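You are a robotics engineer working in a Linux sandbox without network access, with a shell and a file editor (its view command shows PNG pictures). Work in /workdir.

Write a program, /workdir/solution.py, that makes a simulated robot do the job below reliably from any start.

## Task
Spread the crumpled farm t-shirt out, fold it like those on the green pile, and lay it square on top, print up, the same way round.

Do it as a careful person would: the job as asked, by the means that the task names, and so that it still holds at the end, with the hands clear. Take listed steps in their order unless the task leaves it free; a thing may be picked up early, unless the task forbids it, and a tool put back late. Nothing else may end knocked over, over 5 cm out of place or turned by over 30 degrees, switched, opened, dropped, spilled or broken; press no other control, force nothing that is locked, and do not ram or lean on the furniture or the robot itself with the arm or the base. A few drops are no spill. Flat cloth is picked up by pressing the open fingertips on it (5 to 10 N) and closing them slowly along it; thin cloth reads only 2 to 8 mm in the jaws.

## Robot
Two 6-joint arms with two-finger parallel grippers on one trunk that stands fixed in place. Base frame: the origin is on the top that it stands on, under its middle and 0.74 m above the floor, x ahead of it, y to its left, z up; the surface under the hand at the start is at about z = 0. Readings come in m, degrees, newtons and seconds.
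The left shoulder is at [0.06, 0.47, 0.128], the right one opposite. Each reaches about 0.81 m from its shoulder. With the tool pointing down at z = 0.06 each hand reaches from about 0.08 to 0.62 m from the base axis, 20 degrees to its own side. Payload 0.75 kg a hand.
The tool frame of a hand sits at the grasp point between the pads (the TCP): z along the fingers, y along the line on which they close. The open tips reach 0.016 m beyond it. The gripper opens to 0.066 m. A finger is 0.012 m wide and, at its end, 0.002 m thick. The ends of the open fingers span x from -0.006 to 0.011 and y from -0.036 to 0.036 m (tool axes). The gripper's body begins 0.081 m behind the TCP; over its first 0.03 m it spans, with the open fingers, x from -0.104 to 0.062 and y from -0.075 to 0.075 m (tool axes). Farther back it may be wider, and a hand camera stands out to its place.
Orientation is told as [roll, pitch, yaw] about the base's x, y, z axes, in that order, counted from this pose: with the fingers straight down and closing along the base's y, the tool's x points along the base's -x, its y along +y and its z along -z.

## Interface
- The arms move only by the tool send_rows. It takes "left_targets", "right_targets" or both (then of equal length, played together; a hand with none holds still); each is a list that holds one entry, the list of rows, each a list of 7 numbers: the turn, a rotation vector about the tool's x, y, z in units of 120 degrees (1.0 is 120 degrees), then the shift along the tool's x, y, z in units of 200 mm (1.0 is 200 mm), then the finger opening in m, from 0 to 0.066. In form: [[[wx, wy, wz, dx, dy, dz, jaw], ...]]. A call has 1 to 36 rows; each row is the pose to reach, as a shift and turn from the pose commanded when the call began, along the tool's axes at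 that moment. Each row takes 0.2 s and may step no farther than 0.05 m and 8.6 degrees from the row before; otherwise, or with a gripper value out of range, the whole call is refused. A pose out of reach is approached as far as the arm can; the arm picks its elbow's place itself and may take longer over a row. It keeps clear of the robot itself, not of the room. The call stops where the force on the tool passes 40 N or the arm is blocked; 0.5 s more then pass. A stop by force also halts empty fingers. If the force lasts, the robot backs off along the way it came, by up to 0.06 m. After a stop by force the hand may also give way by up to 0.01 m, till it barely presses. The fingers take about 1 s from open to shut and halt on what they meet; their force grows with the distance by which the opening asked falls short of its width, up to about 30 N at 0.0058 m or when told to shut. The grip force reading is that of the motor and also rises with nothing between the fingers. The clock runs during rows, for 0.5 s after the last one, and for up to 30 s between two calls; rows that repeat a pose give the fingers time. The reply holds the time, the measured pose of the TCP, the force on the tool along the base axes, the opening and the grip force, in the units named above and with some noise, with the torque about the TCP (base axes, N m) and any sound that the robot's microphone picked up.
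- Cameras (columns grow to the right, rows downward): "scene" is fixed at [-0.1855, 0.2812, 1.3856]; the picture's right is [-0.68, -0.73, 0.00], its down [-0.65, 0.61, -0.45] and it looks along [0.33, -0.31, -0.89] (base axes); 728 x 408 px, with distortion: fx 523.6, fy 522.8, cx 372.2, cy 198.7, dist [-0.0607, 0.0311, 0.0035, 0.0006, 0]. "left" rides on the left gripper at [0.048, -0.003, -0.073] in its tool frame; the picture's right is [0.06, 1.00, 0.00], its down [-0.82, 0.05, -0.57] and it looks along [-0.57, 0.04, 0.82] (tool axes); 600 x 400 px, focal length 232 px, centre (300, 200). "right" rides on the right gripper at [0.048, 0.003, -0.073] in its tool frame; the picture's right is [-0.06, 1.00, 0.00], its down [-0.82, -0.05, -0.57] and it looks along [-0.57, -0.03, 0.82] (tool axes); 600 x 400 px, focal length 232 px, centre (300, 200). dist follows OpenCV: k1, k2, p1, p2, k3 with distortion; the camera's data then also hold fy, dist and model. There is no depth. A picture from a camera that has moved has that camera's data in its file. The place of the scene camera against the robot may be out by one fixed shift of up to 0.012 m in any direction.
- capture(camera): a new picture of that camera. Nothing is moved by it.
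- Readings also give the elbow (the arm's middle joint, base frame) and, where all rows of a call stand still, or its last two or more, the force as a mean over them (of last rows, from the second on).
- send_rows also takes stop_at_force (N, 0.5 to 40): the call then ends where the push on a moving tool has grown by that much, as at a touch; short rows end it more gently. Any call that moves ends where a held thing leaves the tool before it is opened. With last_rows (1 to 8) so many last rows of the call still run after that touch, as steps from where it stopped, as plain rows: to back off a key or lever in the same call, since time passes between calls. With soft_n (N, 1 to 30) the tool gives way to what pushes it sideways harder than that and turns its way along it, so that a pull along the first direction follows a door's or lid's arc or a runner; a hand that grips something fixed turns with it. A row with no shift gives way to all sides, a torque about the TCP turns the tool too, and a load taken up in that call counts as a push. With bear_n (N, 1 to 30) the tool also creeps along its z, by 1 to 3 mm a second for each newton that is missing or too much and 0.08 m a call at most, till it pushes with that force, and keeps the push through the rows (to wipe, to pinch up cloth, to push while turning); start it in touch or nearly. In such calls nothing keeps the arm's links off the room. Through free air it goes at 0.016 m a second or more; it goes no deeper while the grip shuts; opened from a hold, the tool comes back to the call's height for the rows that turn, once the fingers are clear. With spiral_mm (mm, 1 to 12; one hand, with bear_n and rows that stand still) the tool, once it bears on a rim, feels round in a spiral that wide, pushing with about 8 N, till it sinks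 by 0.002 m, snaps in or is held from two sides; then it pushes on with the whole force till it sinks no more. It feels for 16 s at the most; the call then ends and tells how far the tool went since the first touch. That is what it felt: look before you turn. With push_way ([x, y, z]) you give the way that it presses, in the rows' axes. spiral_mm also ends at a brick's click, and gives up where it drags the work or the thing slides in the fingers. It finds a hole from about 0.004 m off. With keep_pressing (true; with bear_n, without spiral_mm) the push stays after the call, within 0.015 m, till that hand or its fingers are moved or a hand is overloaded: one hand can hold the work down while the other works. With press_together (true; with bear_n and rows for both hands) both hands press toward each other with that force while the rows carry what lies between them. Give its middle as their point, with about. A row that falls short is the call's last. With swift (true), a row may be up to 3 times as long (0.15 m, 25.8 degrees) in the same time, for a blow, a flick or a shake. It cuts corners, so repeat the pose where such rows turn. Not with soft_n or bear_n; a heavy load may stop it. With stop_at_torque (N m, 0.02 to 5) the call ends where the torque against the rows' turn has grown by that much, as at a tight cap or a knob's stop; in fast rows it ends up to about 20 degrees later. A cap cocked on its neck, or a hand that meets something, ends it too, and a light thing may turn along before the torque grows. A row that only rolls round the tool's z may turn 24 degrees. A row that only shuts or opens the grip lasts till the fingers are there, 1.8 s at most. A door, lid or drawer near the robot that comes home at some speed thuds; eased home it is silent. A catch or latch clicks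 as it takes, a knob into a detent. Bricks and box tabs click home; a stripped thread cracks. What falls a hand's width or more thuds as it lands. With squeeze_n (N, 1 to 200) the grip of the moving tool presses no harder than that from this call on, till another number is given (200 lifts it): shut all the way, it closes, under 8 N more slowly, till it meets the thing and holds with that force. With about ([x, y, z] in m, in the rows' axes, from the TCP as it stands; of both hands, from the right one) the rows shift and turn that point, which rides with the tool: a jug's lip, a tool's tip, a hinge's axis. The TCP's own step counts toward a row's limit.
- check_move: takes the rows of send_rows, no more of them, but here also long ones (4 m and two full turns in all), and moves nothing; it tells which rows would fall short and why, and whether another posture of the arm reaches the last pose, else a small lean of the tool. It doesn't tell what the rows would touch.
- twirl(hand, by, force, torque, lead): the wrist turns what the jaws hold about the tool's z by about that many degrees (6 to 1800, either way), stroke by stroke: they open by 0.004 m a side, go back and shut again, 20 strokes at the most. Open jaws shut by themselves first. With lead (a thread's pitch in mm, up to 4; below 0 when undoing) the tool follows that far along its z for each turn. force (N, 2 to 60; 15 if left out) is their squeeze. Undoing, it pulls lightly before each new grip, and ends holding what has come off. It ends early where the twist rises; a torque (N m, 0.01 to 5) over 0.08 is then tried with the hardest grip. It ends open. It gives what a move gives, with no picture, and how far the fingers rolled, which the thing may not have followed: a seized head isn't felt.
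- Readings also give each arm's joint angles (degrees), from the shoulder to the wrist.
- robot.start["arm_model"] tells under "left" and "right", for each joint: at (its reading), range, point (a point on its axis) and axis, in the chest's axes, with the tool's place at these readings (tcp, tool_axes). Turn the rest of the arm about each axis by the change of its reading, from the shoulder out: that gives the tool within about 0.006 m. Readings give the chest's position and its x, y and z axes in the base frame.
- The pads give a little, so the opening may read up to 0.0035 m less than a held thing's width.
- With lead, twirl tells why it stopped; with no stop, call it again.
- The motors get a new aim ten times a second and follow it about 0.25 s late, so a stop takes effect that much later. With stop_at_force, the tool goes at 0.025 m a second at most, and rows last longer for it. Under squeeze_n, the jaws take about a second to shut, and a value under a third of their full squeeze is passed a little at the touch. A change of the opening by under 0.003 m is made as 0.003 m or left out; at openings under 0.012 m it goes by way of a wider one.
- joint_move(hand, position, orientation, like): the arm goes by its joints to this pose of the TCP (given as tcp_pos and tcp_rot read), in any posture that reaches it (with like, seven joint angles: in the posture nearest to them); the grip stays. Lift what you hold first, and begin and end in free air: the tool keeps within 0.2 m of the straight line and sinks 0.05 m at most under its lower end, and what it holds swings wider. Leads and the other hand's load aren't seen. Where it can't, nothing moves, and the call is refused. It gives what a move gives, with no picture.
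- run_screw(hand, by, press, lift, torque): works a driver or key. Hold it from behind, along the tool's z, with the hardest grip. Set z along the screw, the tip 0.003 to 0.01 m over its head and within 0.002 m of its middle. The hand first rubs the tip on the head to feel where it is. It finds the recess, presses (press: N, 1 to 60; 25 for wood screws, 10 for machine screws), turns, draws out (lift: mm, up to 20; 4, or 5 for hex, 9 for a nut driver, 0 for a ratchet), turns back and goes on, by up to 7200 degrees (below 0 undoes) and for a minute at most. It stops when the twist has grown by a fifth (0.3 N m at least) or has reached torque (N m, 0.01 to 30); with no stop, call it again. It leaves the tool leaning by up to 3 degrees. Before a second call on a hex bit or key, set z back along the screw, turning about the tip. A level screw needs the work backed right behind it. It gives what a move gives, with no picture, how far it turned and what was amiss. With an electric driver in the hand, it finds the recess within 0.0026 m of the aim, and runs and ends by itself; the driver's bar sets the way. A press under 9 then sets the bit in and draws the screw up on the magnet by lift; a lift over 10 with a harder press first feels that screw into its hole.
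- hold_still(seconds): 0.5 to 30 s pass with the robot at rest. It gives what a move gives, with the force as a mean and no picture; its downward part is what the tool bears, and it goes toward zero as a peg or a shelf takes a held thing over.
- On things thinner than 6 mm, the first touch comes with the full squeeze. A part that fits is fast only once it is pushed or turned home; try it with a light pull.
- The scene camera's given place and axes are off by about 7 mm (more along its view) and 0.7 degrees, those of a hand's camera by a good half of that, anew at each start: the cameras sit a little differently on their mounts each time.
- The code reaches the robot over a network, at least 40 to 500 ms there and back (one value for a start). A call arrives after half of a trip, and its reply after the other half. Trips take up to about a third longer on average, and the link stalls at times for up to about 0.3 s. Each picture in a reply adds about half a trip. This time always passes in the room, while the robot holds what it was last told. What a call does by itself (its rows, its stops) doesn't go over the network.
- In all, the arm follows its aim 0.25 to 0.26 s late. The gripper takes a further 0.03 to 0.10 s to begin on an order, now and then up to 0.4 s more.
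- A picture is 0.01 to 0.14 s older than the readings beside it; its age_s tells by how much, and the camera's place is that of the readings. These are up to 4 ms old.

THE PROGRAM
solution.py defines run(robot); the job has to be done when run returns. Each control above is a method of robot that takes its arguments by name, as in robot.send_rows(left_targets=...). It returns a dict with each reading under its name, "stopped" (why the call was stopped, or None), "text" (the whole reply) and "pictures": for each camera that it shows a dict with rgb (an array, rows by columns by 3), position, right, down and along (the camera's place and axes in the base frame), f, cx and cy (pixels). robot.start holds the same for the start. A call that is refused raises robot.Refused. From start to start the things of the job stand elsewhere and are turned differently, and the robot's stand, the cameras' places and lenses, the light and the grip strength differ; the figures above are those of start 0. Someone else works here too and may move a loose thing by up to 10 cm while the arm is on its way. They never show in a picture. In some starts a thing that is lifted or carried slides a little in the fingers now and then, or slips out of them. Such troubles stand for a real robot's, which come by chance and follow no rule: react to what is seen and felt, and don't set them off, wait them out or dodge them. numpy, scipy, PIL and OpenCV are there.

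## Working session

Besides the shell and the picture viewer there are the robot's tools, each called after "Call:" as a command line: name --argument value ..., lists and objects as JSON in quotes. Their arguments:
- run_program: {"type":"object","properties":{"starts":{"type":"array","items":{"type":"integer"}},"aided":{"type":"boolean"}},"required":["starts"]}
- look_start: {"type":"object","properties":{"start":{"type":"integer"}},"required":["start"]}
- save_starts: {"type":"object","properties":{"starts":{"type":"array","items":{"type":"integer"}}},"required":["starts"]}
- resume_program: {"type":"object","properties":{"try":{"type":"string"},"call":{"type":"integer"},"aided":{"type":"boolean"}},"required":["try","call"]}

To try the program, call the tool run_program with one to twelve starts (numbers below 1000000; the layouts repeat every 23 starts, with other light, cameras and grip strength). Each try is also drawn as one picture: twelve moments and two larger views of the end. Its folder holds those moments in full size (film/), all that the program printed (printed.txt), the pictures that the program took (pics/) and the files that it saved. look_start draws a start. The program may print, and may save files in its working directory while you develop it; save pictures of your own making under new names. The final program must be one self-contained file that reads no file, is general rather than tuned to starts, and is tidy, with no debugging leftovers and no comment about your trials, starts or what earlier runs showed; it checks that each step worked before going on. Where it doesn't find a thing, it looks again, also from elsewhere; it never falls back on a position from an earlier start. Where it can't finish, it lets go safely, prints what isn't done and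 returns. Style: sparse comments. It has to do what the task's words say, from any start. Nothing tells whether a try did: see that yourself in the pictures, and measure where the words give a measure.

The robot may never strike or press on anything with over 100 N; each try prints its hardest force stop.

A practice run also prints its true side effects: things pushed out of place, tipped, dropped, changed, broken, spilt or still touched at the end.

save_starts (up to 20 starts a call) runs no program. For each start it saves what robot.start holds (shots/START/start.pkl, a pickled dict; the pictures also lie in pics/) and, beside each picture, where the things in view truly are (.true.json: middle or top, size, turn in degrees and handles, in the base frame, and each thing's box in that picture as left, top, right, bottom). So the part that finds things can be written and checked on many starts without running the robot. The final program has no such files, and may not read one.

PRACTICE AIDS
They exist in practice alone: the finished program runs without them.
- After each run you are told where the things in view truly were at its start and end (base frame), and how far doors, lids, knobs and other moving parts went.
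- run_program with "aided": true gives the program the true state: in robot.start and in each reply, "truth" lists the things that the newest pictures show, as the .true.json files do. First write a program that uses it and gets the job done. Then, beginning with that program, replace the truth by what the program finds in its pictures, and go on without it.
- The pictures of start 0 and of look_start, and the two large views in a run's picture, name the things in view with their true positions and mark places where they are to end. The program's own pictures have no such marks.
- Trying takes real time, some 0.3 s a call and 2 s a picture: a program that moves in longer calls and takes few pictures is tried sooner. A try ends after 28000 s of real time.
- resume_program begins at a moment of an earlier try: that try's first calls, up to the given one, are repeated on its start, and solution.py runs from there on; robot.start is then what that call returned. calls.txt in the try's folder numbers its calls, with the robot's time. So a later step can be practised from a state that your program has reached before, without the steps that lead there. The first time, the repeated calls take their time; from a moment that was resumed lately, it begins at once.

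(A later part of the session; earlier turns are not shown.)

```bash
cd /workdir && ls && wc -l dev/*.py
```

```text
build.sh
dev
mont.py
pics
runs
setvar.py
sheet.py
shots
solution.py
start0
util.py
v
   220 dev/a_arms.py
   280 dev/a_base.py
   135 dev/b_hands.py
    96 dev/b_view.py
   176 dev/c_hands.py
   167 dev/c_hands_e7.py
   115 dev/d_shape.py
    51 dev/dbg.py
    47 dev/e2.py
    64 dev/e3.py
    87 dev/e4.py
    88 dev/e5.py
   158 dev/e6.py
   269 dev/e7.py
   334 dev/e8.py
    39 dev/fake.py
    87 dev/lib0.py
  2413 total
```

```bash
cd /workdir && cat dev/a_arms.py dev/b_view.py
```

```text
"""Spread a crumpled t-shirt, fold it like those on the pile and lay it on top."""
import cv2
import numpy as np
from scipy import ndimage, optimize
from scipy.spatial import cKDTree
from scipy.spatial.transform import Rotation

HANDS = ("left", "right")
OTHER = {"left": "right", "right": "left"}
SHOULDER = {"left": np.array([0.06, 0.47, 0.128]), "right": np.array([0.06, -0.47, 0.128])}
UPPER_ARM, FOREARM, HAND_LENGTH = 0.3057, 0.3, 0.2
SIDE_WALL = -0.585
FINGERS_DOWN = np.diag([-1.0, 1.0, -1.0])
UP = np.array([0.0, 0.0, 1.0])
# The gripper as balls: x, y, z in the tool frame, radius.
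GRIPPER = np.array([
    [0, 0.022, 0.005, 0.011], [0, -0.022, 0.005, 0.011], [0, 0.03, -0.045, 0.025], [0, -0.03, -0.045, 0.025],
    [0, 0.05, -0.1, 0.033], [0, -0.05, -0.1, 0.033], [-0.1, 0, -0.118, 0.04], [-0.05, 0, -0.125, 0.03],
    [0.048, 0, -0.088, 0.02], [0, 0, -0.15, 0.042], [0, 0, -0.2, 0.042]])
RADII = np.r_[GRIPPER[:, 3], [0.035] * 5, 0.065]
YAW, LEAN, SIDE, JAW = 3, 4, 5, 6


class Trouble(Exception):
    """A step did not work."""


def length(v):
    return np.linalg.norm(v, axis=-1)


def unit(v):
    v = np.asarray(v, float)
    return v / np.maximum(length(v), 1e-9)[..., None]


def heading(v):
    return np.degrees(np.arctan2(v[..., 1], v[..., 0]))


def direction(degrees):
    return np.stack([np.cos(np.radians(degrees)), np.sin(np.radians(degrees))], -1)


def left_of(v):
    return np.stack([-v[..., 1], v[..., 0]], -1)


def wrap(degrees, period=360.0):
    return (degrees + period / 2) % period - period / 2


def outward(hand, place):
    return unit(np.asarray(place)[..., :2] - SHOULDER[hand][:2])


def pose(xy=(None, None), z=None, yaw=None, lean=None, side=None, jaw=None):
    """The fingers close across `yaw`; their tips lean away from the shoulder and to the left of that.

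    What is left out stays as it is."""
    return np.array([xy[0], xy[1], z, yaw, lean, side, jaw], float)


def tilted(toward):
    t = np.radians(toward).reshape(-1, 2)
    return Rotation.from_rotvec(np.stack([t[:, 1], -t[:, 0], np.zeros(len(t))], -1))


def orientation(hand, poses):
    out = outward(hand, poses)
    tilt = tilted(poses[..., LEAN, None] * out + poses[..., SIDE, None] * left_of(out))
    spin = Rotation.from_rotvec(np.radians(poses[..., YAW]).reshape(-1, 1) * UP)
    return ((tilt * spin).as_matrix() @ FINGERS_DOWN).reshape(*poses.shape[:-1], 3, 3)


def arm_shape(hand, poses):
    """Centres of the balls that cover gripper and forearm, and the room left in the joints (m, roughly)."""
    p, R = poses[..., :3], orientation(hand, poses)
    wrist = p - HAND_LENGTH * R[..., 2]
    d = wrist - SHOULDER[hand]
    span, radius, plane = length(d), length(d[..., :2]), unit(d[..., :2])
    rise = np.arctan2(d[..., 2], radius)
    rise += np.arccos(((span ** 2 + UPPER_ARM ** 2 - FOREARM ** 2) / (2 * span * UPPER_ARM)).clip(-1, 1))
    elbow = SHOULDER[hand] + UPPER_ARM * np.concatenate([np.cos(rise)[..., None] * plane, np.sin(rise)[..., None]], -1)
    fingers, arm = R[..., 2], wrist - elbow
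    bend = np.degrees(np.arctan2(arm[..., 2], (arm[..., :2] * plane).sum(-1))
                      - np.arctan2((fingers[..., :2] * plane).sum(-1), -fingers[..., 2])) + 90
    askew = np.degrees(np.arcsin(abs((left_of(plane) * fingers[..., :2]).sum(-1))))
    ahead = (d[..., :2] * outward(hand, p)).sum(-1)
    room = np.min([0.6 - span, span - 0.14, ahead - 0.07, (125 - bend) * 0.003, (bend - askew - 10) * 0.003], axis=0)
    gripper = p[..., None, :] + np.einsum("...ij,kj->...ki", R, GRIPPER[:, :3])
    forearm = wrist[..., None, :] + np.linspace(0, 1, 7)[1:, None] * (elbow - wrist)[..., None, :]
    return np.concatenate([gripper, forearm], -2), room


def clearance(hand, poses, wall, other=None):
    """Least gap to joint limits, walls, shelf, table, pole, the arms' feet and the other arm (its poses)."""
    c, room = arm_shape(hand, poses)
    shelf = np.maximum([wall - 0.105, -0.55, 0.3] - c, c - [wall, 0.2, 0.46]).clip(0)
    pole = np.hypot(c[..., 0] + 0.15 * c[..., 2], c[..., 1]) - np.where(c[..., 2] < 0.1, 0.05, 0.03)
    gaps = [wall - c[..., 0], c[..., 1] - SIDE_WALL, length(shelf), pole,
            np.where(np.arange(len(RADII)) < 4, 1, c[..., 2])]
    for s in SHOULDER.values():
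        gaps.append(np.hypot((length(c[..., :2] - s[:2]) - 0.085).clip(0), (c[..., 2] - 0.16).clip(0)))
    if other is not None:
        c2 = arm_shape(OTHER[hand], other)[0]
        squares = (c * c).sum(-1)[..., None] + (c2 * c2).sum(-1)[..., None, :] - 2 * c @ c2.swapaxes(-1, -2)
        gaps.append((np.sqrt(squares.clip(0)) - RADII).min(-1))
    return np.minimum(room, (np.min(gaps, axis=0) - RADII).min(-1))


class Arms:
    """Moves both hands along paths given in the base frame."""

    def __init__(self, robot, wall):
        self.robot = robot
        self.now = robot.start
        self.wall = {h: wall for h in HANDS}
        self.aim = {h: self.measured(h) for h in HANDS}

    def measured(self, hand):
        p = np.array(self.now[hand + "_tcp_pos"], float)
        turn = Rotation.from_euler("xyz", self.now[hand + "_tcp_rot"], degrees=True)
        tips, out = turn.apply(-UP), outward(hand, p)
        toward = np.degrees(np.arccos(np.clip(-tips[2], -1, 1))) * unit(tips[:2])
        yaw = heading((tilted(toward).inv() * turn).apply([1.0, 0, 0])[0])
        return pose(p, p[2], heading(out) + wrap(yaw - heading(out)), toward @ out, toward @ left_of(out),
                    self.width(hand) if self.width(hand) > 0.02 else 0.0)

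    def width(self, hand):
        return self.now[hand + "_grip_width"]

    def holds(self, hand):
        return 0.0004 < self.width(hand) < 0.025

    def picture(self, camera):
        return self.robot.capture(camera=camera)["pictures"][camera]

    def go(self, *legs, step=0.045, exact=False, anyway=False, **options):
        """Each leg maps hands to poses, and may name its "step" or least "rows".

        Unless `exact`, the hands lean more or less than asked where they need the room."""
        hands = [h for h in HANDS if any(h in leg for leg in legs)]
        path, ends = {h: self.aim[h][None] for h in HANDS}, [0]
        for leg in legs:
            goal = {h: np.where(np.isnan(leg.get(h, pose())), path[h][-1], leg.get(h, pose())) for h in HANDS}
            n = max(int(max(length((goal[h] - path[h][-1])[:3]) / 0.02,
                            abs(goal[h] - path[h][-1])[YAW:JAW].max() / 6)) + 1 for h in hands)
            path = {h: np.vstack([path[h], np.linspace(path[h][-1], goal[h], n + 1)[1:]]) for h in HANDS}
            ends.append(ends[-1] + n)
        if not exact:
            for h in hands:
                path[h] = self._with_room(h, path[h], path[OTHER[h]])
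            for h in hands:
                room = clearance(h, path[h], self.wall[h], path[OTHER[h]])
                if room.min() < min(-0.009, room[0] - 0.004) and not anyway:
                    log("   tight", h, room.min().round(3), path[h][room.argmin()].round(3))  # DBG
                    raise Trouble(f"the {h} arm has no room")
        rows = [self._timed({h: path[h][a:b + 1] for h in hands}, leg.get("step", step), leg.get("rows", 1), 22 if options.get("swift") else 8)
                for leg, a, b in zip(legs, ends, ends[1:])]
        rows = {h: np.vstack([r[h] for r in rows]) for h in hands}
        total = len(rows[hands[0]])
        for part in np.array_split(np.arange(total), -(-total // 36)):
            self._send({h: rows[h][part] for h in hands}, options)

    def _with_room(self, hand, path, other):
        if clearance(hand, path[1:], self.wall[hand], other[1:]).min() > 0.015:
            return path
        more = np.array([(lean, side) for lean in range(-72, 73, 4) for side in range(-30, 31, 6)], float)
        choices = np.repeat(path[:, None], len(more), axis=1)
        choices[..., LEAN:JAW] += more
        lack = (0.018 - clearance(hand, choices, self.wall[hand], other[:, None])).clip(0)
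        cost = 0.002 * length(more) ** 2 + 4e5 * lack ** 2
        change = 0.04 * length(more[:, None] - more) ** 2
        best, came_from = np.where(more.any(1), np.inf, 0), []
        for row in cost[1:]:
            total = best + change
            came_from.append(total.argmin(1))
            best = total.min(1) + row
        picks = [best.argmin()]
        for links in came_from[::-1]:
            picks.append(links[picks[-1]])
        return choices[np.arange(len(path)), picks[::-1]]

    @staticmethod
    def _timed(path, step, least, turn):
        def efforts(poses):
            each = []
            for h, p in poses.items():
                turns = Rotation.from_matrix(orientation(h, p))
                each += [length(np.diff(p[:, :3], axis=0)) / step, np.degrees((turns[:-1].inv() * turns[1:]).magnitude()) / turn]
            return np.max(each, axis=0) + 1e-6
        total = np.r_[0, np.cumsum(efforts(path))]
        n = max(least, int(total[-1] * 0.97) + 1)
        while True:
            at = np.linspace(0, total[-1], n + 1)
            rows = {h: np.stack([np.interp(at, total, column) for column in p.T], -1) for h, p in path.items()}
            if efforts(rows).max() < 1.06:
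                return {h: r[1:] for h, r in rows.items()}
            n += 1

    def _send(self, rows, options):
        targets = {}
        for h, poses in rows.items():
            R0 = orientation(h, self.aim[h])
            turns = Rotation.from_matrix(R0.T @ orientation(h, poses)).as_rotvec() / np.radians(120)
            shifts = (poses[:, :3] - self.aim[h][:3]) @ R0 / 0.2
            targets[h + "_targets"] = [np.hstack([turns, shifts, poses[:, JAW:].clip(0, 0.066)]).tolist()]
        self.now = self.robot.send_rows(**targets, **options)
        trouble = self.now["stopped"]
        for h, poses in rows.items():
            self.aim[h] = poses[-1].copy()
            if "bear_n" in options:
                self.aim[h][2] = self.measured(h)[2]
            elif length((self.measured(h) - self.aim[h])[:3]) > 0.04:
                trouble = trouble or f"the {h} hand fell short"
        if trouble:
            for h in rows:
                self.aim[h][:JAW] = self.measured(h)[:JAW]
            raise Trouble(str(trouble))


# The table seen from above: row 0 is farthest ahead, column 0 farthest left.
CELL = 0.002
FAR, LEFT = 0.7, 0.68
MAP_SHAPE = (400, 640)


def to_cell(xy):
    xy = np.asarray(xy, float)
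    return np.stack([(LEFT - xy[..., 1]) / CELL, (FAR - xy[..., 0]) / CELL], -1)


def to_table(cell):
    cell = np.asarray(cell, float)
    return np.stack([FAR - cell[..., 1] * CELL, LEFT - cell[..., 0] * CELL], -1)


GRID = to_table(np.stack(np.meshgrid(np.arange(MAP_SHAPE[1]), np.arange(MAP_SHAPE[0])), -1))


def project(pic, points):
    d = np.asarray(points, float) - pic["position"]
    depth = np.maximum(d @ pic["along"], 1e-4)
    x, y = d @ pic["right"] / depth, d @ pic["down"] / depth
    if "dist" in pic:
        k1, k2, p1, p2, k3 = pic["dist"]
        r = np.minimum(x * x + y * y, 2.0)
        g = 1 + r * (k1 + r * (k2 + r * k3))
        x, y = x * g + 2 * p1 * x * y + p2 * (r + 2 * x * x), y * g + p1 * (r + 2 * y * y) + 2 * p2 * x * y
    return np.stack([pic["f"] * x + pic["cx"], pic.get("fy", pic["f"]) * y + pic["cy"]], -1)


def from_above(pic, z=0.004):
    """The picture as a map of the plane at height z, and where the map is covered by it."""
    uv = project(pic, np.dstack([GRID, np.full(MAP_SHAPE, z)])).clip(-9, 9999).astype(np.float32)
    rows, columns = pic["rgb"].shape[:2]
    seen = (uv >= 1).all(-1) & (uv[..., 0] < columns - 2) & (uv[..., 1] < rows - 2)
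    return cv2.remap(pic["rgb"].astype(np.float32), uv[..., 0], uv[..., 1], cv2.INTER_LINEAR), seen


def disc(radius):
    n = 2 * int(round(radius / CELL)) + 1
    return cv2.getStructuringElement(cv2.MORPH_ELLIPSE, (n, n))


def grown(mask, radius):
    return (cv2.dilate if radius > 0 else cv2.erode)(mask.astype(np.uint8), disc(abs(radius))) > 0


def outline(mask, spacing=0.002):
    """The longest contour, evenly sampled, anticlockwise seen from above."""
    big = cv2.resize(cv2.GaussianBlur(mask.astype(np.float32), (0, 0), 0.8), None, fx=2, fy=2) > 0.45
    ring = max(cv2.findContours(big.astype(np.uint8), cv2.RETR_EXTERNAL, cv2.CHAIN_APPROX_NONE)[0], key=len)
    ring = ndimage.gaussian_filter1d(to_table(ring[:, 0] / 2 - 0.25), 1.5, axis=0, mode="wrap")
    return resampled(ring, spacing)


def resampled(ring, spacing):
    if np.sum(ring[:, 0] * np.roll(ring[:, 1], -1) - ring[:, 1] * np.roll(ring[:, 0], -1)) < 0:
        ring = ring[::-1]
    ring = np.vstack([ring, ring[:1]])
    s = np.r_[0, np.cumsum(np.linalg.norm(np.diff(ring, axis=0), axis=1))]
    even = np.arange(0, s[-1] - spacing / 2, spacing)
    return np.stack([np.interp(even, s, ring[:, k]) for k in range(2)], -1)


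class View:
    """One picture mapped onto the table, with the cloth in it."""

    def __init__(self, pic, z=0.004, table=None):
        self.pic, self.z = pic, z
        rgb, self.seen = from_above(pic, z)
        if table is None:
            table = (GRID[..., 0] > -0.04) & (GRID[..., 0] < 0.62) & (abs(GRID[..., 1] - 0.03) < 0.58)
        self.seen &= table
        glare = rgb[..., 0] > 240
        bare = self.seen & ~glare & (rgb[..., 0] > 0.95 * rgb[..., 1]) & (rgb.sum(-1) > 200)
        tint = np.array([1.17, 1.0, 0.78])
        if bare.sum() > 300:
            tint = np.median(rgb[bare] / rgb[bare][:, 1:2].clip(1), axis=0)
        bare |= self.seen & glare
        self.rgb = rgb / tint / (np.median(rgb[bare][:, 1]) if bare.any() else 180.0)
        r, g, b = np.moveaxis(cv2.GaussianBlur(self.rgb.astype(np.float32), (0, 0), 0.6), -1, 0)
        self.greenness = np.where(glare, 0, (g - r) / (g + r + 0.1))
        self.green = self.seen & (self.greenness > 0.1)
        self.orange = self.seen & ((r - g) / (g + r + 0.1) > 0.13) & (r > 0.45)
        self.orange &= grown(self.green, 0.012)
        self.dark = ~self.green & ~self.orange & (g < 0.36)
        cloth = grown(grown(self.green | self.orange, 0.002), -0.002)
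        self.cloth = ndimage.binary_fill_holes(cloth)

    def pieces(self, least=0.004):
        labels, n = ndimage.label(grown(grown(self.cloth, -0.002), 0.002))
        areas = ndimage.sum(labels > 0, labels, range(1, n + 1)) * CELL ** 2
        return [labels == i + 1 for i in np.argsort(-areas) if areas[i] > least]
```

```bash
cd /workdir && cat dev/c_hands.py dev/d_shape.py dev/dbg.py
```

```text
def tips(mask, sharper=140, span=0.03):
    """Corners of a silhouette as (place, inward direction, angle)."""
    ring, n = outline(mask), int(span / 0.002)
    a, b = np.roll(ring, n, 0) - ring, np.roll(ring, -n, 0) - ring
    angle = np.degrees(np.arctan2(b[:, 0] * a[:, 1] - b[:, 1] * a[:, 0], (a * b).sum(1))) % 360
    found = np.where((angle == ndimage.minimum_filter1d(angle, 21, mode="wrap")) & (angle < sharper))[0]
    return [(ring[i], unit(unit(a[i]) + unit(b[i])), angle[i]) for i in found]


def find_wall(pic):
    """How far ahead the bright table top ends."""
    rgb, seen = from_above(pic, 0.0)
    band = abs(GRID[0, :, 1] - 0.05) < 0.25
    light = np.log(rgb[:, band].sum(-1) + 20)
    drop = (light[4:] - light[:-4]) * (seen[4:, band] & seen[:-4, band])
    drop = np.percentile(ndimage.maximum_filter1d(drop, 3, axis=0), 35, axis=1)
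    ahead = GRID[2:-2, 0, 0]
    return ahead[np.argmax(drop * (ahead > 0.45))]


def lobes(mask, radius=0.04):
    """Flaps that stand out from a heap, biggest first, in the form of tips."""
    beyond = ndimage.distance_transform_edt(~grown(grown(mask, -radius), radius)) * CELL * mask
    labels, n = ndimage.label(beyond > 0.004)
    sizes, corners = ndimage.sum(beyond, labels, range(1, n + 1)), tips(mask, 170)
    ends = [GRID[ndimage.maximum_position(beyond, labels, i + 1)] for i in np.argsort(-sizes)]
    return [min(corners, key=lambda t: length(t[0] - end)) for end in ends]


class Grip:
    """A pinch: its pose on the map, how wide the fingers start, and which way the hand creeps as they shut."""

    def __init__(self, hand, spot, room, opening, creep):
        self.hand, self.pose, self.room, self.opening, self.creep = hand, spot, room, opening, creep
        self.inward = unit(creep)
        self.xy = spot[:2] + creep
        self.yaw = spot[YAW]


class Worker:
    """Looks and pinches. Places are those of the scene camera's map; `shift` takes them to a hand's readings."""

    PARK = {"left": pose((0.27, 0.55), 0.2, 20, 0, 0), "right": pose((0.31, -0.45), 0.2, 5, 0, 0)}

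    def __init__(self, robot):
        self.arms = Arms(robot, 0.6)
        self.look()
        self.wall = find_wall(self.view.pic)
        self.arms.wall = {h: self.wall for h in HANDS}
        self.shift = {h: np.zeros(2) for h in HANDS}
        self.shift_known = set()

    def look(self, z=0.004):
        self.view = View(self.arms.picture("scene"), z)
        return self.view

    def at(self, hand, xy, z, toward=None, **more):
        """A pose over a place on the map; `toward` is the way the fingertips lean (degrees along x and y)."""
        xy = np.asarray(xy[:2]) + self.shift[hand]
        if toward is not None:
            more.update(lean=outward(hand, xy) @ toward, side=left_of(outward(hand, xy)) @ toward)
        return pose(xy, z, **more)

    def place(self, hand):
        return self.arms.aim[hand][:2] - self.shift[hand]

    def grip(self, hand, xy, yaws, slack=0, opening=0.045, creep=(0, 0), dip=(0, 0)):
        """The roomiest pinch at one of the yaws, give or take `slack`. Its fingertips are level but for `dip`."""
        spot = self.at(hand, xy, 0.018, jaw=0)
        out = outward(hand, spot)
        turn, lean, yaw = (a.ravel() for a in np.meshgrid(np.linspace(-slack, slack, 2 * int(slack // 8) + 1),
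                                                          np.arange(-52, 53, 4), yaws))
        roll = wrap(yaw + turn - heading(out))
        poses = np.tile(spot, (len(turn), 1))
        poses[:, YAW] = heading(out) + roll
        toward = lean[:, None] * direction(poses[:, YAW]) + dip
        poses[:, LEAN], poses[:, SIDE] = toward @ out, toward @ left_of(out)
        other = self.arms.aim[OTHER[hand]]
        room = np.min([clearance(hand, poses + pose((0, 0), dz, 0, 0, 0, 0), self.arms.wall[hand], other)
                       for dz in (0, 0.045)], axis=0)
        best = np.argmax(4000 * room.clip(None, 0.018) - 0.4 * abs(lean) - 15 * abs(turn) / (slack + 1)
                         - 0.05 * abs(roll) - 99 * (abs(roll) > 140))
        poses[best, :2] = xy
        return Grip(hand, poses[best], room[best], opening, np.asarray(creep, float))

    def sight(self, hand, xy):
        """Matches the hand camera's silhouette round xy to the scene camera's, and so renews the hand's shift."""
        close = View(self.arms.picture(hand), self.view.z)
        guess = xy + self.shift[hand]
        reach = 22 if hand not in self.shift_known else 13
        weight = close.seen & ~grown(close.dark, 0.004)
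        weight = weight * np.exp(-(length(GRID - guess) / 0.06) ** 2)
        c, r = np.round(to_cell(guess)).astype(int)
        n = 50
        patch = np.pad(((close.cloth * 2.0 - 1) * weight).astype(np.float32), n)[r:r + 2 * n + 1, c:c + 2 * n + 1]
        c, r = np.round(to_cell(xy)).astype(int)
        scene = ((self.view.cloth * 2.0 - 1) * ~self.view.dark).astype(np.float32)
        m = n + reach
        match = cv2.matchTemplate(np.pad(scene, m)[r:r + 2 * m + 1, c:c + 2 * m + 1], patch, cv2.TM_CCORR)
        match /= max(np.abs(patch).sum(), 1.0)
        steps = np.arange(-reach, reach + 1)
        cost = 0.03 * (steps[:, None] ** 2 + steps ** 2) / reach ** 2
        j, i = np.unravel_index((match - cost).argmax(), match.shape)
        share = (patch > 0) * patch
        good = match[j, i] > 0.75 and share.sum() > 25
        log("   sight", hand, np.round(self.shift[hand], 3), CELL * np.array([steps[j], steps[i]]), match[j, i].round(2), share.sum().round())  # DBG
        if good:
            self.shift[hand] = self.shift[hand] + CELL * np.array([steps[j], steps[i]])
            self.shift_known.add(hand)
            for h in HANDS:
                if h not in self.shift_known:
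                    self.shift[h] = self.shift[hand].copy()
                self.arms.wall[h] = self.wall + self.shift[h][0]
        return good

    def pinch(self, grip, thick=0.0):
        arms, h = self.arms, grip.hand
        log("   grip", h, grip.pose.round(3).tolist(), grip.room.round(3))  # DBG
        if grip.room < -0.004:
            raise Trouble("the cloth is out of reach")

        def over(z, by=0.0):
            return {h: self.at(h, grip.pose[:2] + by, z + thick, yaw=grip.yaw, lean=grip.pose[LEAN], side=grip.pose[SIDE],
                               jaw=grip.opening)}
        fingers = orientation(h, over(0)[h])[:2, 2]
        arms.go(over(0.095, -0.06 * fingers), over(0.06))
        for deeper in (0, 0.006):
            self.sight(h, grip.pose[:2])
            by = deeper * grip.inward - 0.016 * fingers - (arms.measured(h) - arms.aim[h])[:2].clip(-0.01, 0.01)
            arms.go(over(0.05, by), over(0.022, by), exact=True)
            shut = [{h: pose(jaw=0)}]
            if grip.creep.any():
                shut = [{h: pose(arms.aim[h][:2] + grip.creep, jaw=0), "rows": 4}, {h: pose(), "rows": 5}]
            down = (orientation(h, arms.aim[h]).T @ -UP).tolist()
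            arms.go({h: pose(), "rows": 6 if thick else 4}, *shut, exact=True, bear_n=6, push_way=down, squeeze_n=28)
            if arms.holds(h):
                return grip.xy + deeper * grip.inward
            log("   MISSED")  # DBG
            arms.go({h: pose(z=0.05)}, {**over(0.06), "rows": 4}, exact=True)
        raise Trouble("the fingers did not catch the cloth")

    def check(self, hands):
        if not all(self.arms.holds(h) for h in hands):
            raise Trouble("the cloth is not in the fingers")

    def let_go(self, hands, opening=0.04, sweep=None):
        """Opens and draws back. With `sweep` ({hand: shift}) the hands move that way as they open."""
        arms = self.arms
        legs = [{h: pose(jaw=opening) for h in hands}]
        spots = {h: arms.aim[h][:3] for h in hands}
        if sweep:
            spots = {h: spots[h] + [*sweep[h], 0.003] for h in hands}
            legs = [{**{h: pose((arms.aim[h][:2] + spots[h][:2]) / 2, jaw=opening) for h in hands}, "rows": 3},
                    {**{h: pose(spots[h], spots[h][2]) for h in hands}, "rows": 3}]
        away = {h: spots[h] - (0.01 if sweep else 0.03) * orientation(h, arms.aim[h])[:, 2] + 0.03 * UP for h in hands}
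        arms.go(*legs, {h: pose(away[h], away[h][2]) for h in hands}, exact=True)

    def lag(self, hand):
        return (self.arms.aim[hand] - self.arms.measured(hand))[:3]

    def drawn_back(self, hand, z):
        p = self.arms.aim[hand]
        return pose((min(p[0], self.arms.wall[hand] - 0.22), p[1]), max(p[2], z), side=0)

    def park(self, hands=HANDS):
        self.arms.go({h: self.drawn_back(h, 0.11) for h in hands}, {h: self.PARK[h] for h in hands}, anyway=True)

    def lay(self, starts, ends, depth, last=0.028, **turning):
        """Legs that lay cloth, hanging `depth` below the hands, down and draw it out.

        `turning` gives parts of the pose as {hand: (shares of the way, values)}."""
        return [{h: self.at(h, starts[h] + t * (np.asarray(ends[h]) - starts[h]), last + (depth - last) * (1 - t) ** 0.65,
                            **{name: np.interp(t, *v[h]) for name, v in turning.items()})
                 for h in starts} for t in (0, 0.25, 0.5, 0.7, 0.87, 0.97, 1)]


# Half a t-shirt, from the middle of the hem round to the neck: along its axis, across it.
HALF_SHIRT = np.array([[0, 0], [0, 0.156], [0.258, 0.156], [0.26, 0.2], [0.335, 0.245], [0.43, 0.048], [0.422, 0]])
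SHIRT = np.vstack([HALF_SHIRT, HALF_SHIRT[-2:0:-1] * [1, -1]])
CORNERS = SHIRT[[1, -1, 4, -4]]
HEM, SLEEVES = [0, 1], [2, 3]


def drawn(*polygons):
    mask = np.zeros(MAP_SHAPE, np.uint8)
    for polygon in polygons:
        cv2.fillPoly(mask, [np.round(to_cell(polygon) * 16).astype(np.int32)], 1, shift=4)
    return mask > 0


def overlap(a, b):
    return (a & b).sum() / max((a | b).sum(), 1)


class Frame:
    """Coordinates along and across a direction on the table."""

    def __init__(self, origin, angle):
        self.origin, self.angle = np.asarray(origin, float), angle
        self.along = direction(angle)
        self.across = left_of(self.along)

    def table(self, uv):
        return self.origin + np.asarray(uv) @ [self.along, self.across]

    def own(self, xy):
        return (np.asarray(xy) - self.origin) @ np.transpose([self.along, self.across])


def fit_flat(mask, angles=range(0, 360, 10)):
    """The frame of the flat t-shirt that fits the silhouette best, and how well it does."""
    ring, model = outline(mask, 0.004), resampled(SHIRT, 0.002)
    tree, middle = cKDTree(model), GRID[mask].mean(0)
    starts = [Frame(middle - 0.225 * direction(a), a) for a in angles]
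    first = max(starts, key=lambda f: overlap(drawn(f.table(SHIRT)), mask))
    found = optimize.least_squares(lambda q: tree.query(Frame(q[:2], q[2]).own(ring))[0], [*first.origin, first.angle],
                                   x_scale=[0.01, 0.01, 2], loss="cauchy", f_scale=0.004).x
    frame = Frame(found[:2], found[2])
    return frame, overlap(drawn(frame.table(SHIRT)), mask)


def fit_box(mask):
    """The rectangle that most of the outline follows: its frame, pointing ahead, and its half sizes."""
    ring = outline(mask, 0.004)
    middle, _, angle = cv2.minAreaRect(ring.astype(np.float32))
    first = Frame(middle, wrap(angle, 90))
    found = optimize.least_squares(lambda q: (abs(Frame(q[:2], q[2]).own(ring)) - q[3:]).max(1),
                                   [*middle, first.angle, *abs(first.own(ring)).max(0)],
                                   x_scale=[0.01, 0.01, 2, 0.01, 0.01], loss="cauchy", f_scale=0.004).x
    return Frame(found[:2], found[2]), found[3:]


def folded_along(angle, offset):
    """The t-shirt's two parts and its corners once it is folded on a line, as places along and off that line."""
    line = Frame([0.225, 0] + offset * direction(angle + 90), angle)
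    edge = line.own(resampled(SHIRT, 0.008))
    parts = [np.stack([edge[:, 0], (side * edge[:, 1]).clip(0)], -1)[side * edge[:, 1] > -0.008] for side in (1, -1)]
    corners = line.own(CORNERS)
    return parts, np.stack([corners[:, 0], abs(corners[:, 1])], -1), corners[:, 1] < 0


def coarse(polygons, middle):
    image = np.zeros((62, 80), np.uint8)
    for polygon in polygons:
        if len(polygon) > 2:
            cv2.fillPoly(image, [np.round((polygon - [middle - 0.4, -0.04]) * 1600).astype(np.int32)], 1, shift=4)
    return image


def centred(polygons):
    """A coarse picture of the polygons, with their middle at the picture's, and where that middle was."""
    guess = np.vstack(polygons)[:, 0].mean()
    middle = guess + 0.01 * (np.nonzero(coarse(polygons, guess))[1].mean() - 40)
    return coarse(polygons, middle).ravel().astype(np.float32), middle


class FoldedShapes:
    """Silhouettes of the t-shirt with one straight fold, to tell which corner lies where."""

    def __init__(self):
        self.folds = [folded_along(a, d) for a in range(0, 360, 5) for d in np.arange(0, 0.25, 0.012)]
        images, self.middles = zip(*(centred(parts) for parts, _, _ in self.folds))
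        self.images = np.array(images)

    def fit(self, mask):
        """Overlap of the best shape, the places of CORNERS in it, and which of them lie clear of the other part."""
        ring, best = outline(mask, 0.004), (0.0,)
        hull = cv2.approxPolyDP(cv2.convexHull(ring.astype(np.float32)), 0.012, True)[:, 0]
        for a, b in zip(hull, np.roll(hull, -1, 0)):
            if length(b - a) < 0.2:
                continue
            for turn in (-4, 0, 4):
                line = Frame((a + b) / 2, heading(b - a) + turn)
                for inset in (0.005, -0.005):
                    image, middle = centred([line.own(ring) - [0, inset]])
                    shared = self.images @ image
                    scores = shared / (self.images.sum(1) + image.sum() - shared)
                    i = scores.argmax()
                    if scores[i] > best[0]:
                        best = scores[i], i, Frame(line.table([middle - self.middles[i], inset]), line.angle)
        if len(best) == 1:
            return 0.0, None, None
        score, i, line = best
        parts, corners, in_second = self.folds[i]
        clear = [c[1] < 0.04 or len(parts[1 - k]) < 3
                 or cv2.pointPolygonTest(parts[1 - k].astype(np.float32), tuple(map(float, c)), True) < -0.02
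                 for c, k in zip(corners, in_second.astype(int))]
        log("   parts", [len(p) for p in parts]); self.parts = [line.table(p) for p in parts if len(p) > 2]  # DBG
        return score, line.table(corners), np.array(clear)

import json, time, pickle
_T0 = time.time()
_LOG = open("log.txt", "w")
_N = [0]
def log(*a):
    print(*a, file=_LOG, flush=True)

def _shirt(r):
    for t in r.get("truth", []) or []:
        if t["name"] == "green farm t-shirt":
            return t

class Spy:
    def __init__(self, robot):
        self.r = robot; self.start = robot.start; self.Refused = robot.Refused; self.n = 0; self.truth = _shirt(robot.start); self.recs = []
    def __getattr__(self, name):
        f = getattr(self.r, name)
        def call(**kw):
            r = f(**kw); self.n += 1
            if name == "capture":
                t = _shirt(r); self.truth = t or self.truth
                log(f"#{self.n} pic {kw['camera']} t={r.get('clock')}", (t["own_corners"], t["neck"], t["lies_open"], t["top_z"]) if t else "")
                self.recs.append(dict(n=self.n, cam=kw["camera"], truth=r.get("truth"), pos=[float(v) for v in r["pictures"][kw["camera"]]["position"]]))
                json.dump(self.recs, open("recs.json", "w"))
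            elif name != "check_move":
                s = f"#{self.n} {name} t={r['clock']} wall={time.time()-_T0:.0f} stop={r['stopped']} {[k for k in kw if 'targets' not in k]}"
                for h in HANDS:
                    if h + "_targets" in kw or kw.get("hand") == h:
                        s += f" | {h[0]} p={r[h+'_tcp_pos']} r={r[h+'_tcp_rot']} F={r[h+'_force']} w={r[h+'_grip_width']} g={r[h+'_grasp_force']}"
                odd = [l for l in r["text"].split("\n") if not l.startswith(("left", "right", "clock", "chest"))]
                log(s, odd or "")
            return r
        return call

def snap(view, name, pts=(), lines=(), box=(0.0, 0.66, -0.36, 0.58)):
    im = (view.rgb[..., ::-1] * 170).clip(0, 255).astype(np.uint8)
    im = cv2.resize(im, None, fx=2, fy=2, interpolation=cv2.INTER_CUBIC)
    cols = [(0, 0, 255), (255, 0, 0), (0, 255, 255), (255, 0, 255)]
    for i, l in enumerate(lines):
        cv2.polylines(im, [np.round(to_cell(l) * 2 + 0.5).astype(np.int32)], False, cols[i % 4], 1)
    for i, p in enumerate(pts):
        cv2.circle(im, tuple(np.round(to_cell(np.array(p)[:2]) * 2 + 0.5).astype(int).tolist()), 5, cols[i % 4], 2)
    (c0, r0), (c1, r1) = (to_cell([box[1], box[3]]) * 2).astype(int), (to_cell([box[0], box[2]]) * 2).astype(int)
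    _N[0] += 1
    cv2.imwrite(f"s{_N[0]:02d}_{name}.jpg", im[r0:r1, c0:c1])

_STARTS = [[0.2827, 0.4086, 0.3268], [0.2822, 0.3097, 0.3283], [0.2551, 0.3329, 0.3665], [0.3997, 0.4234, 0.2874], [0.344, 0.3819, 0.312], [0.3464, 0.3976, 0.3312], [0.2958, 0.3428, 0.3305], [0.3935, 0.4332, 0.2906], [0.3269, 0.4933, 0.2903], [0.2907, 0.3016, 0.2899], [0.2982, 0.4026, 0.3396], [0.3291, 0.3873, 0.2619]]
def variant(robot):
    return int(length(np.array(_STARTS) - robot.start["left_tcp_pos"]).argmin())
```

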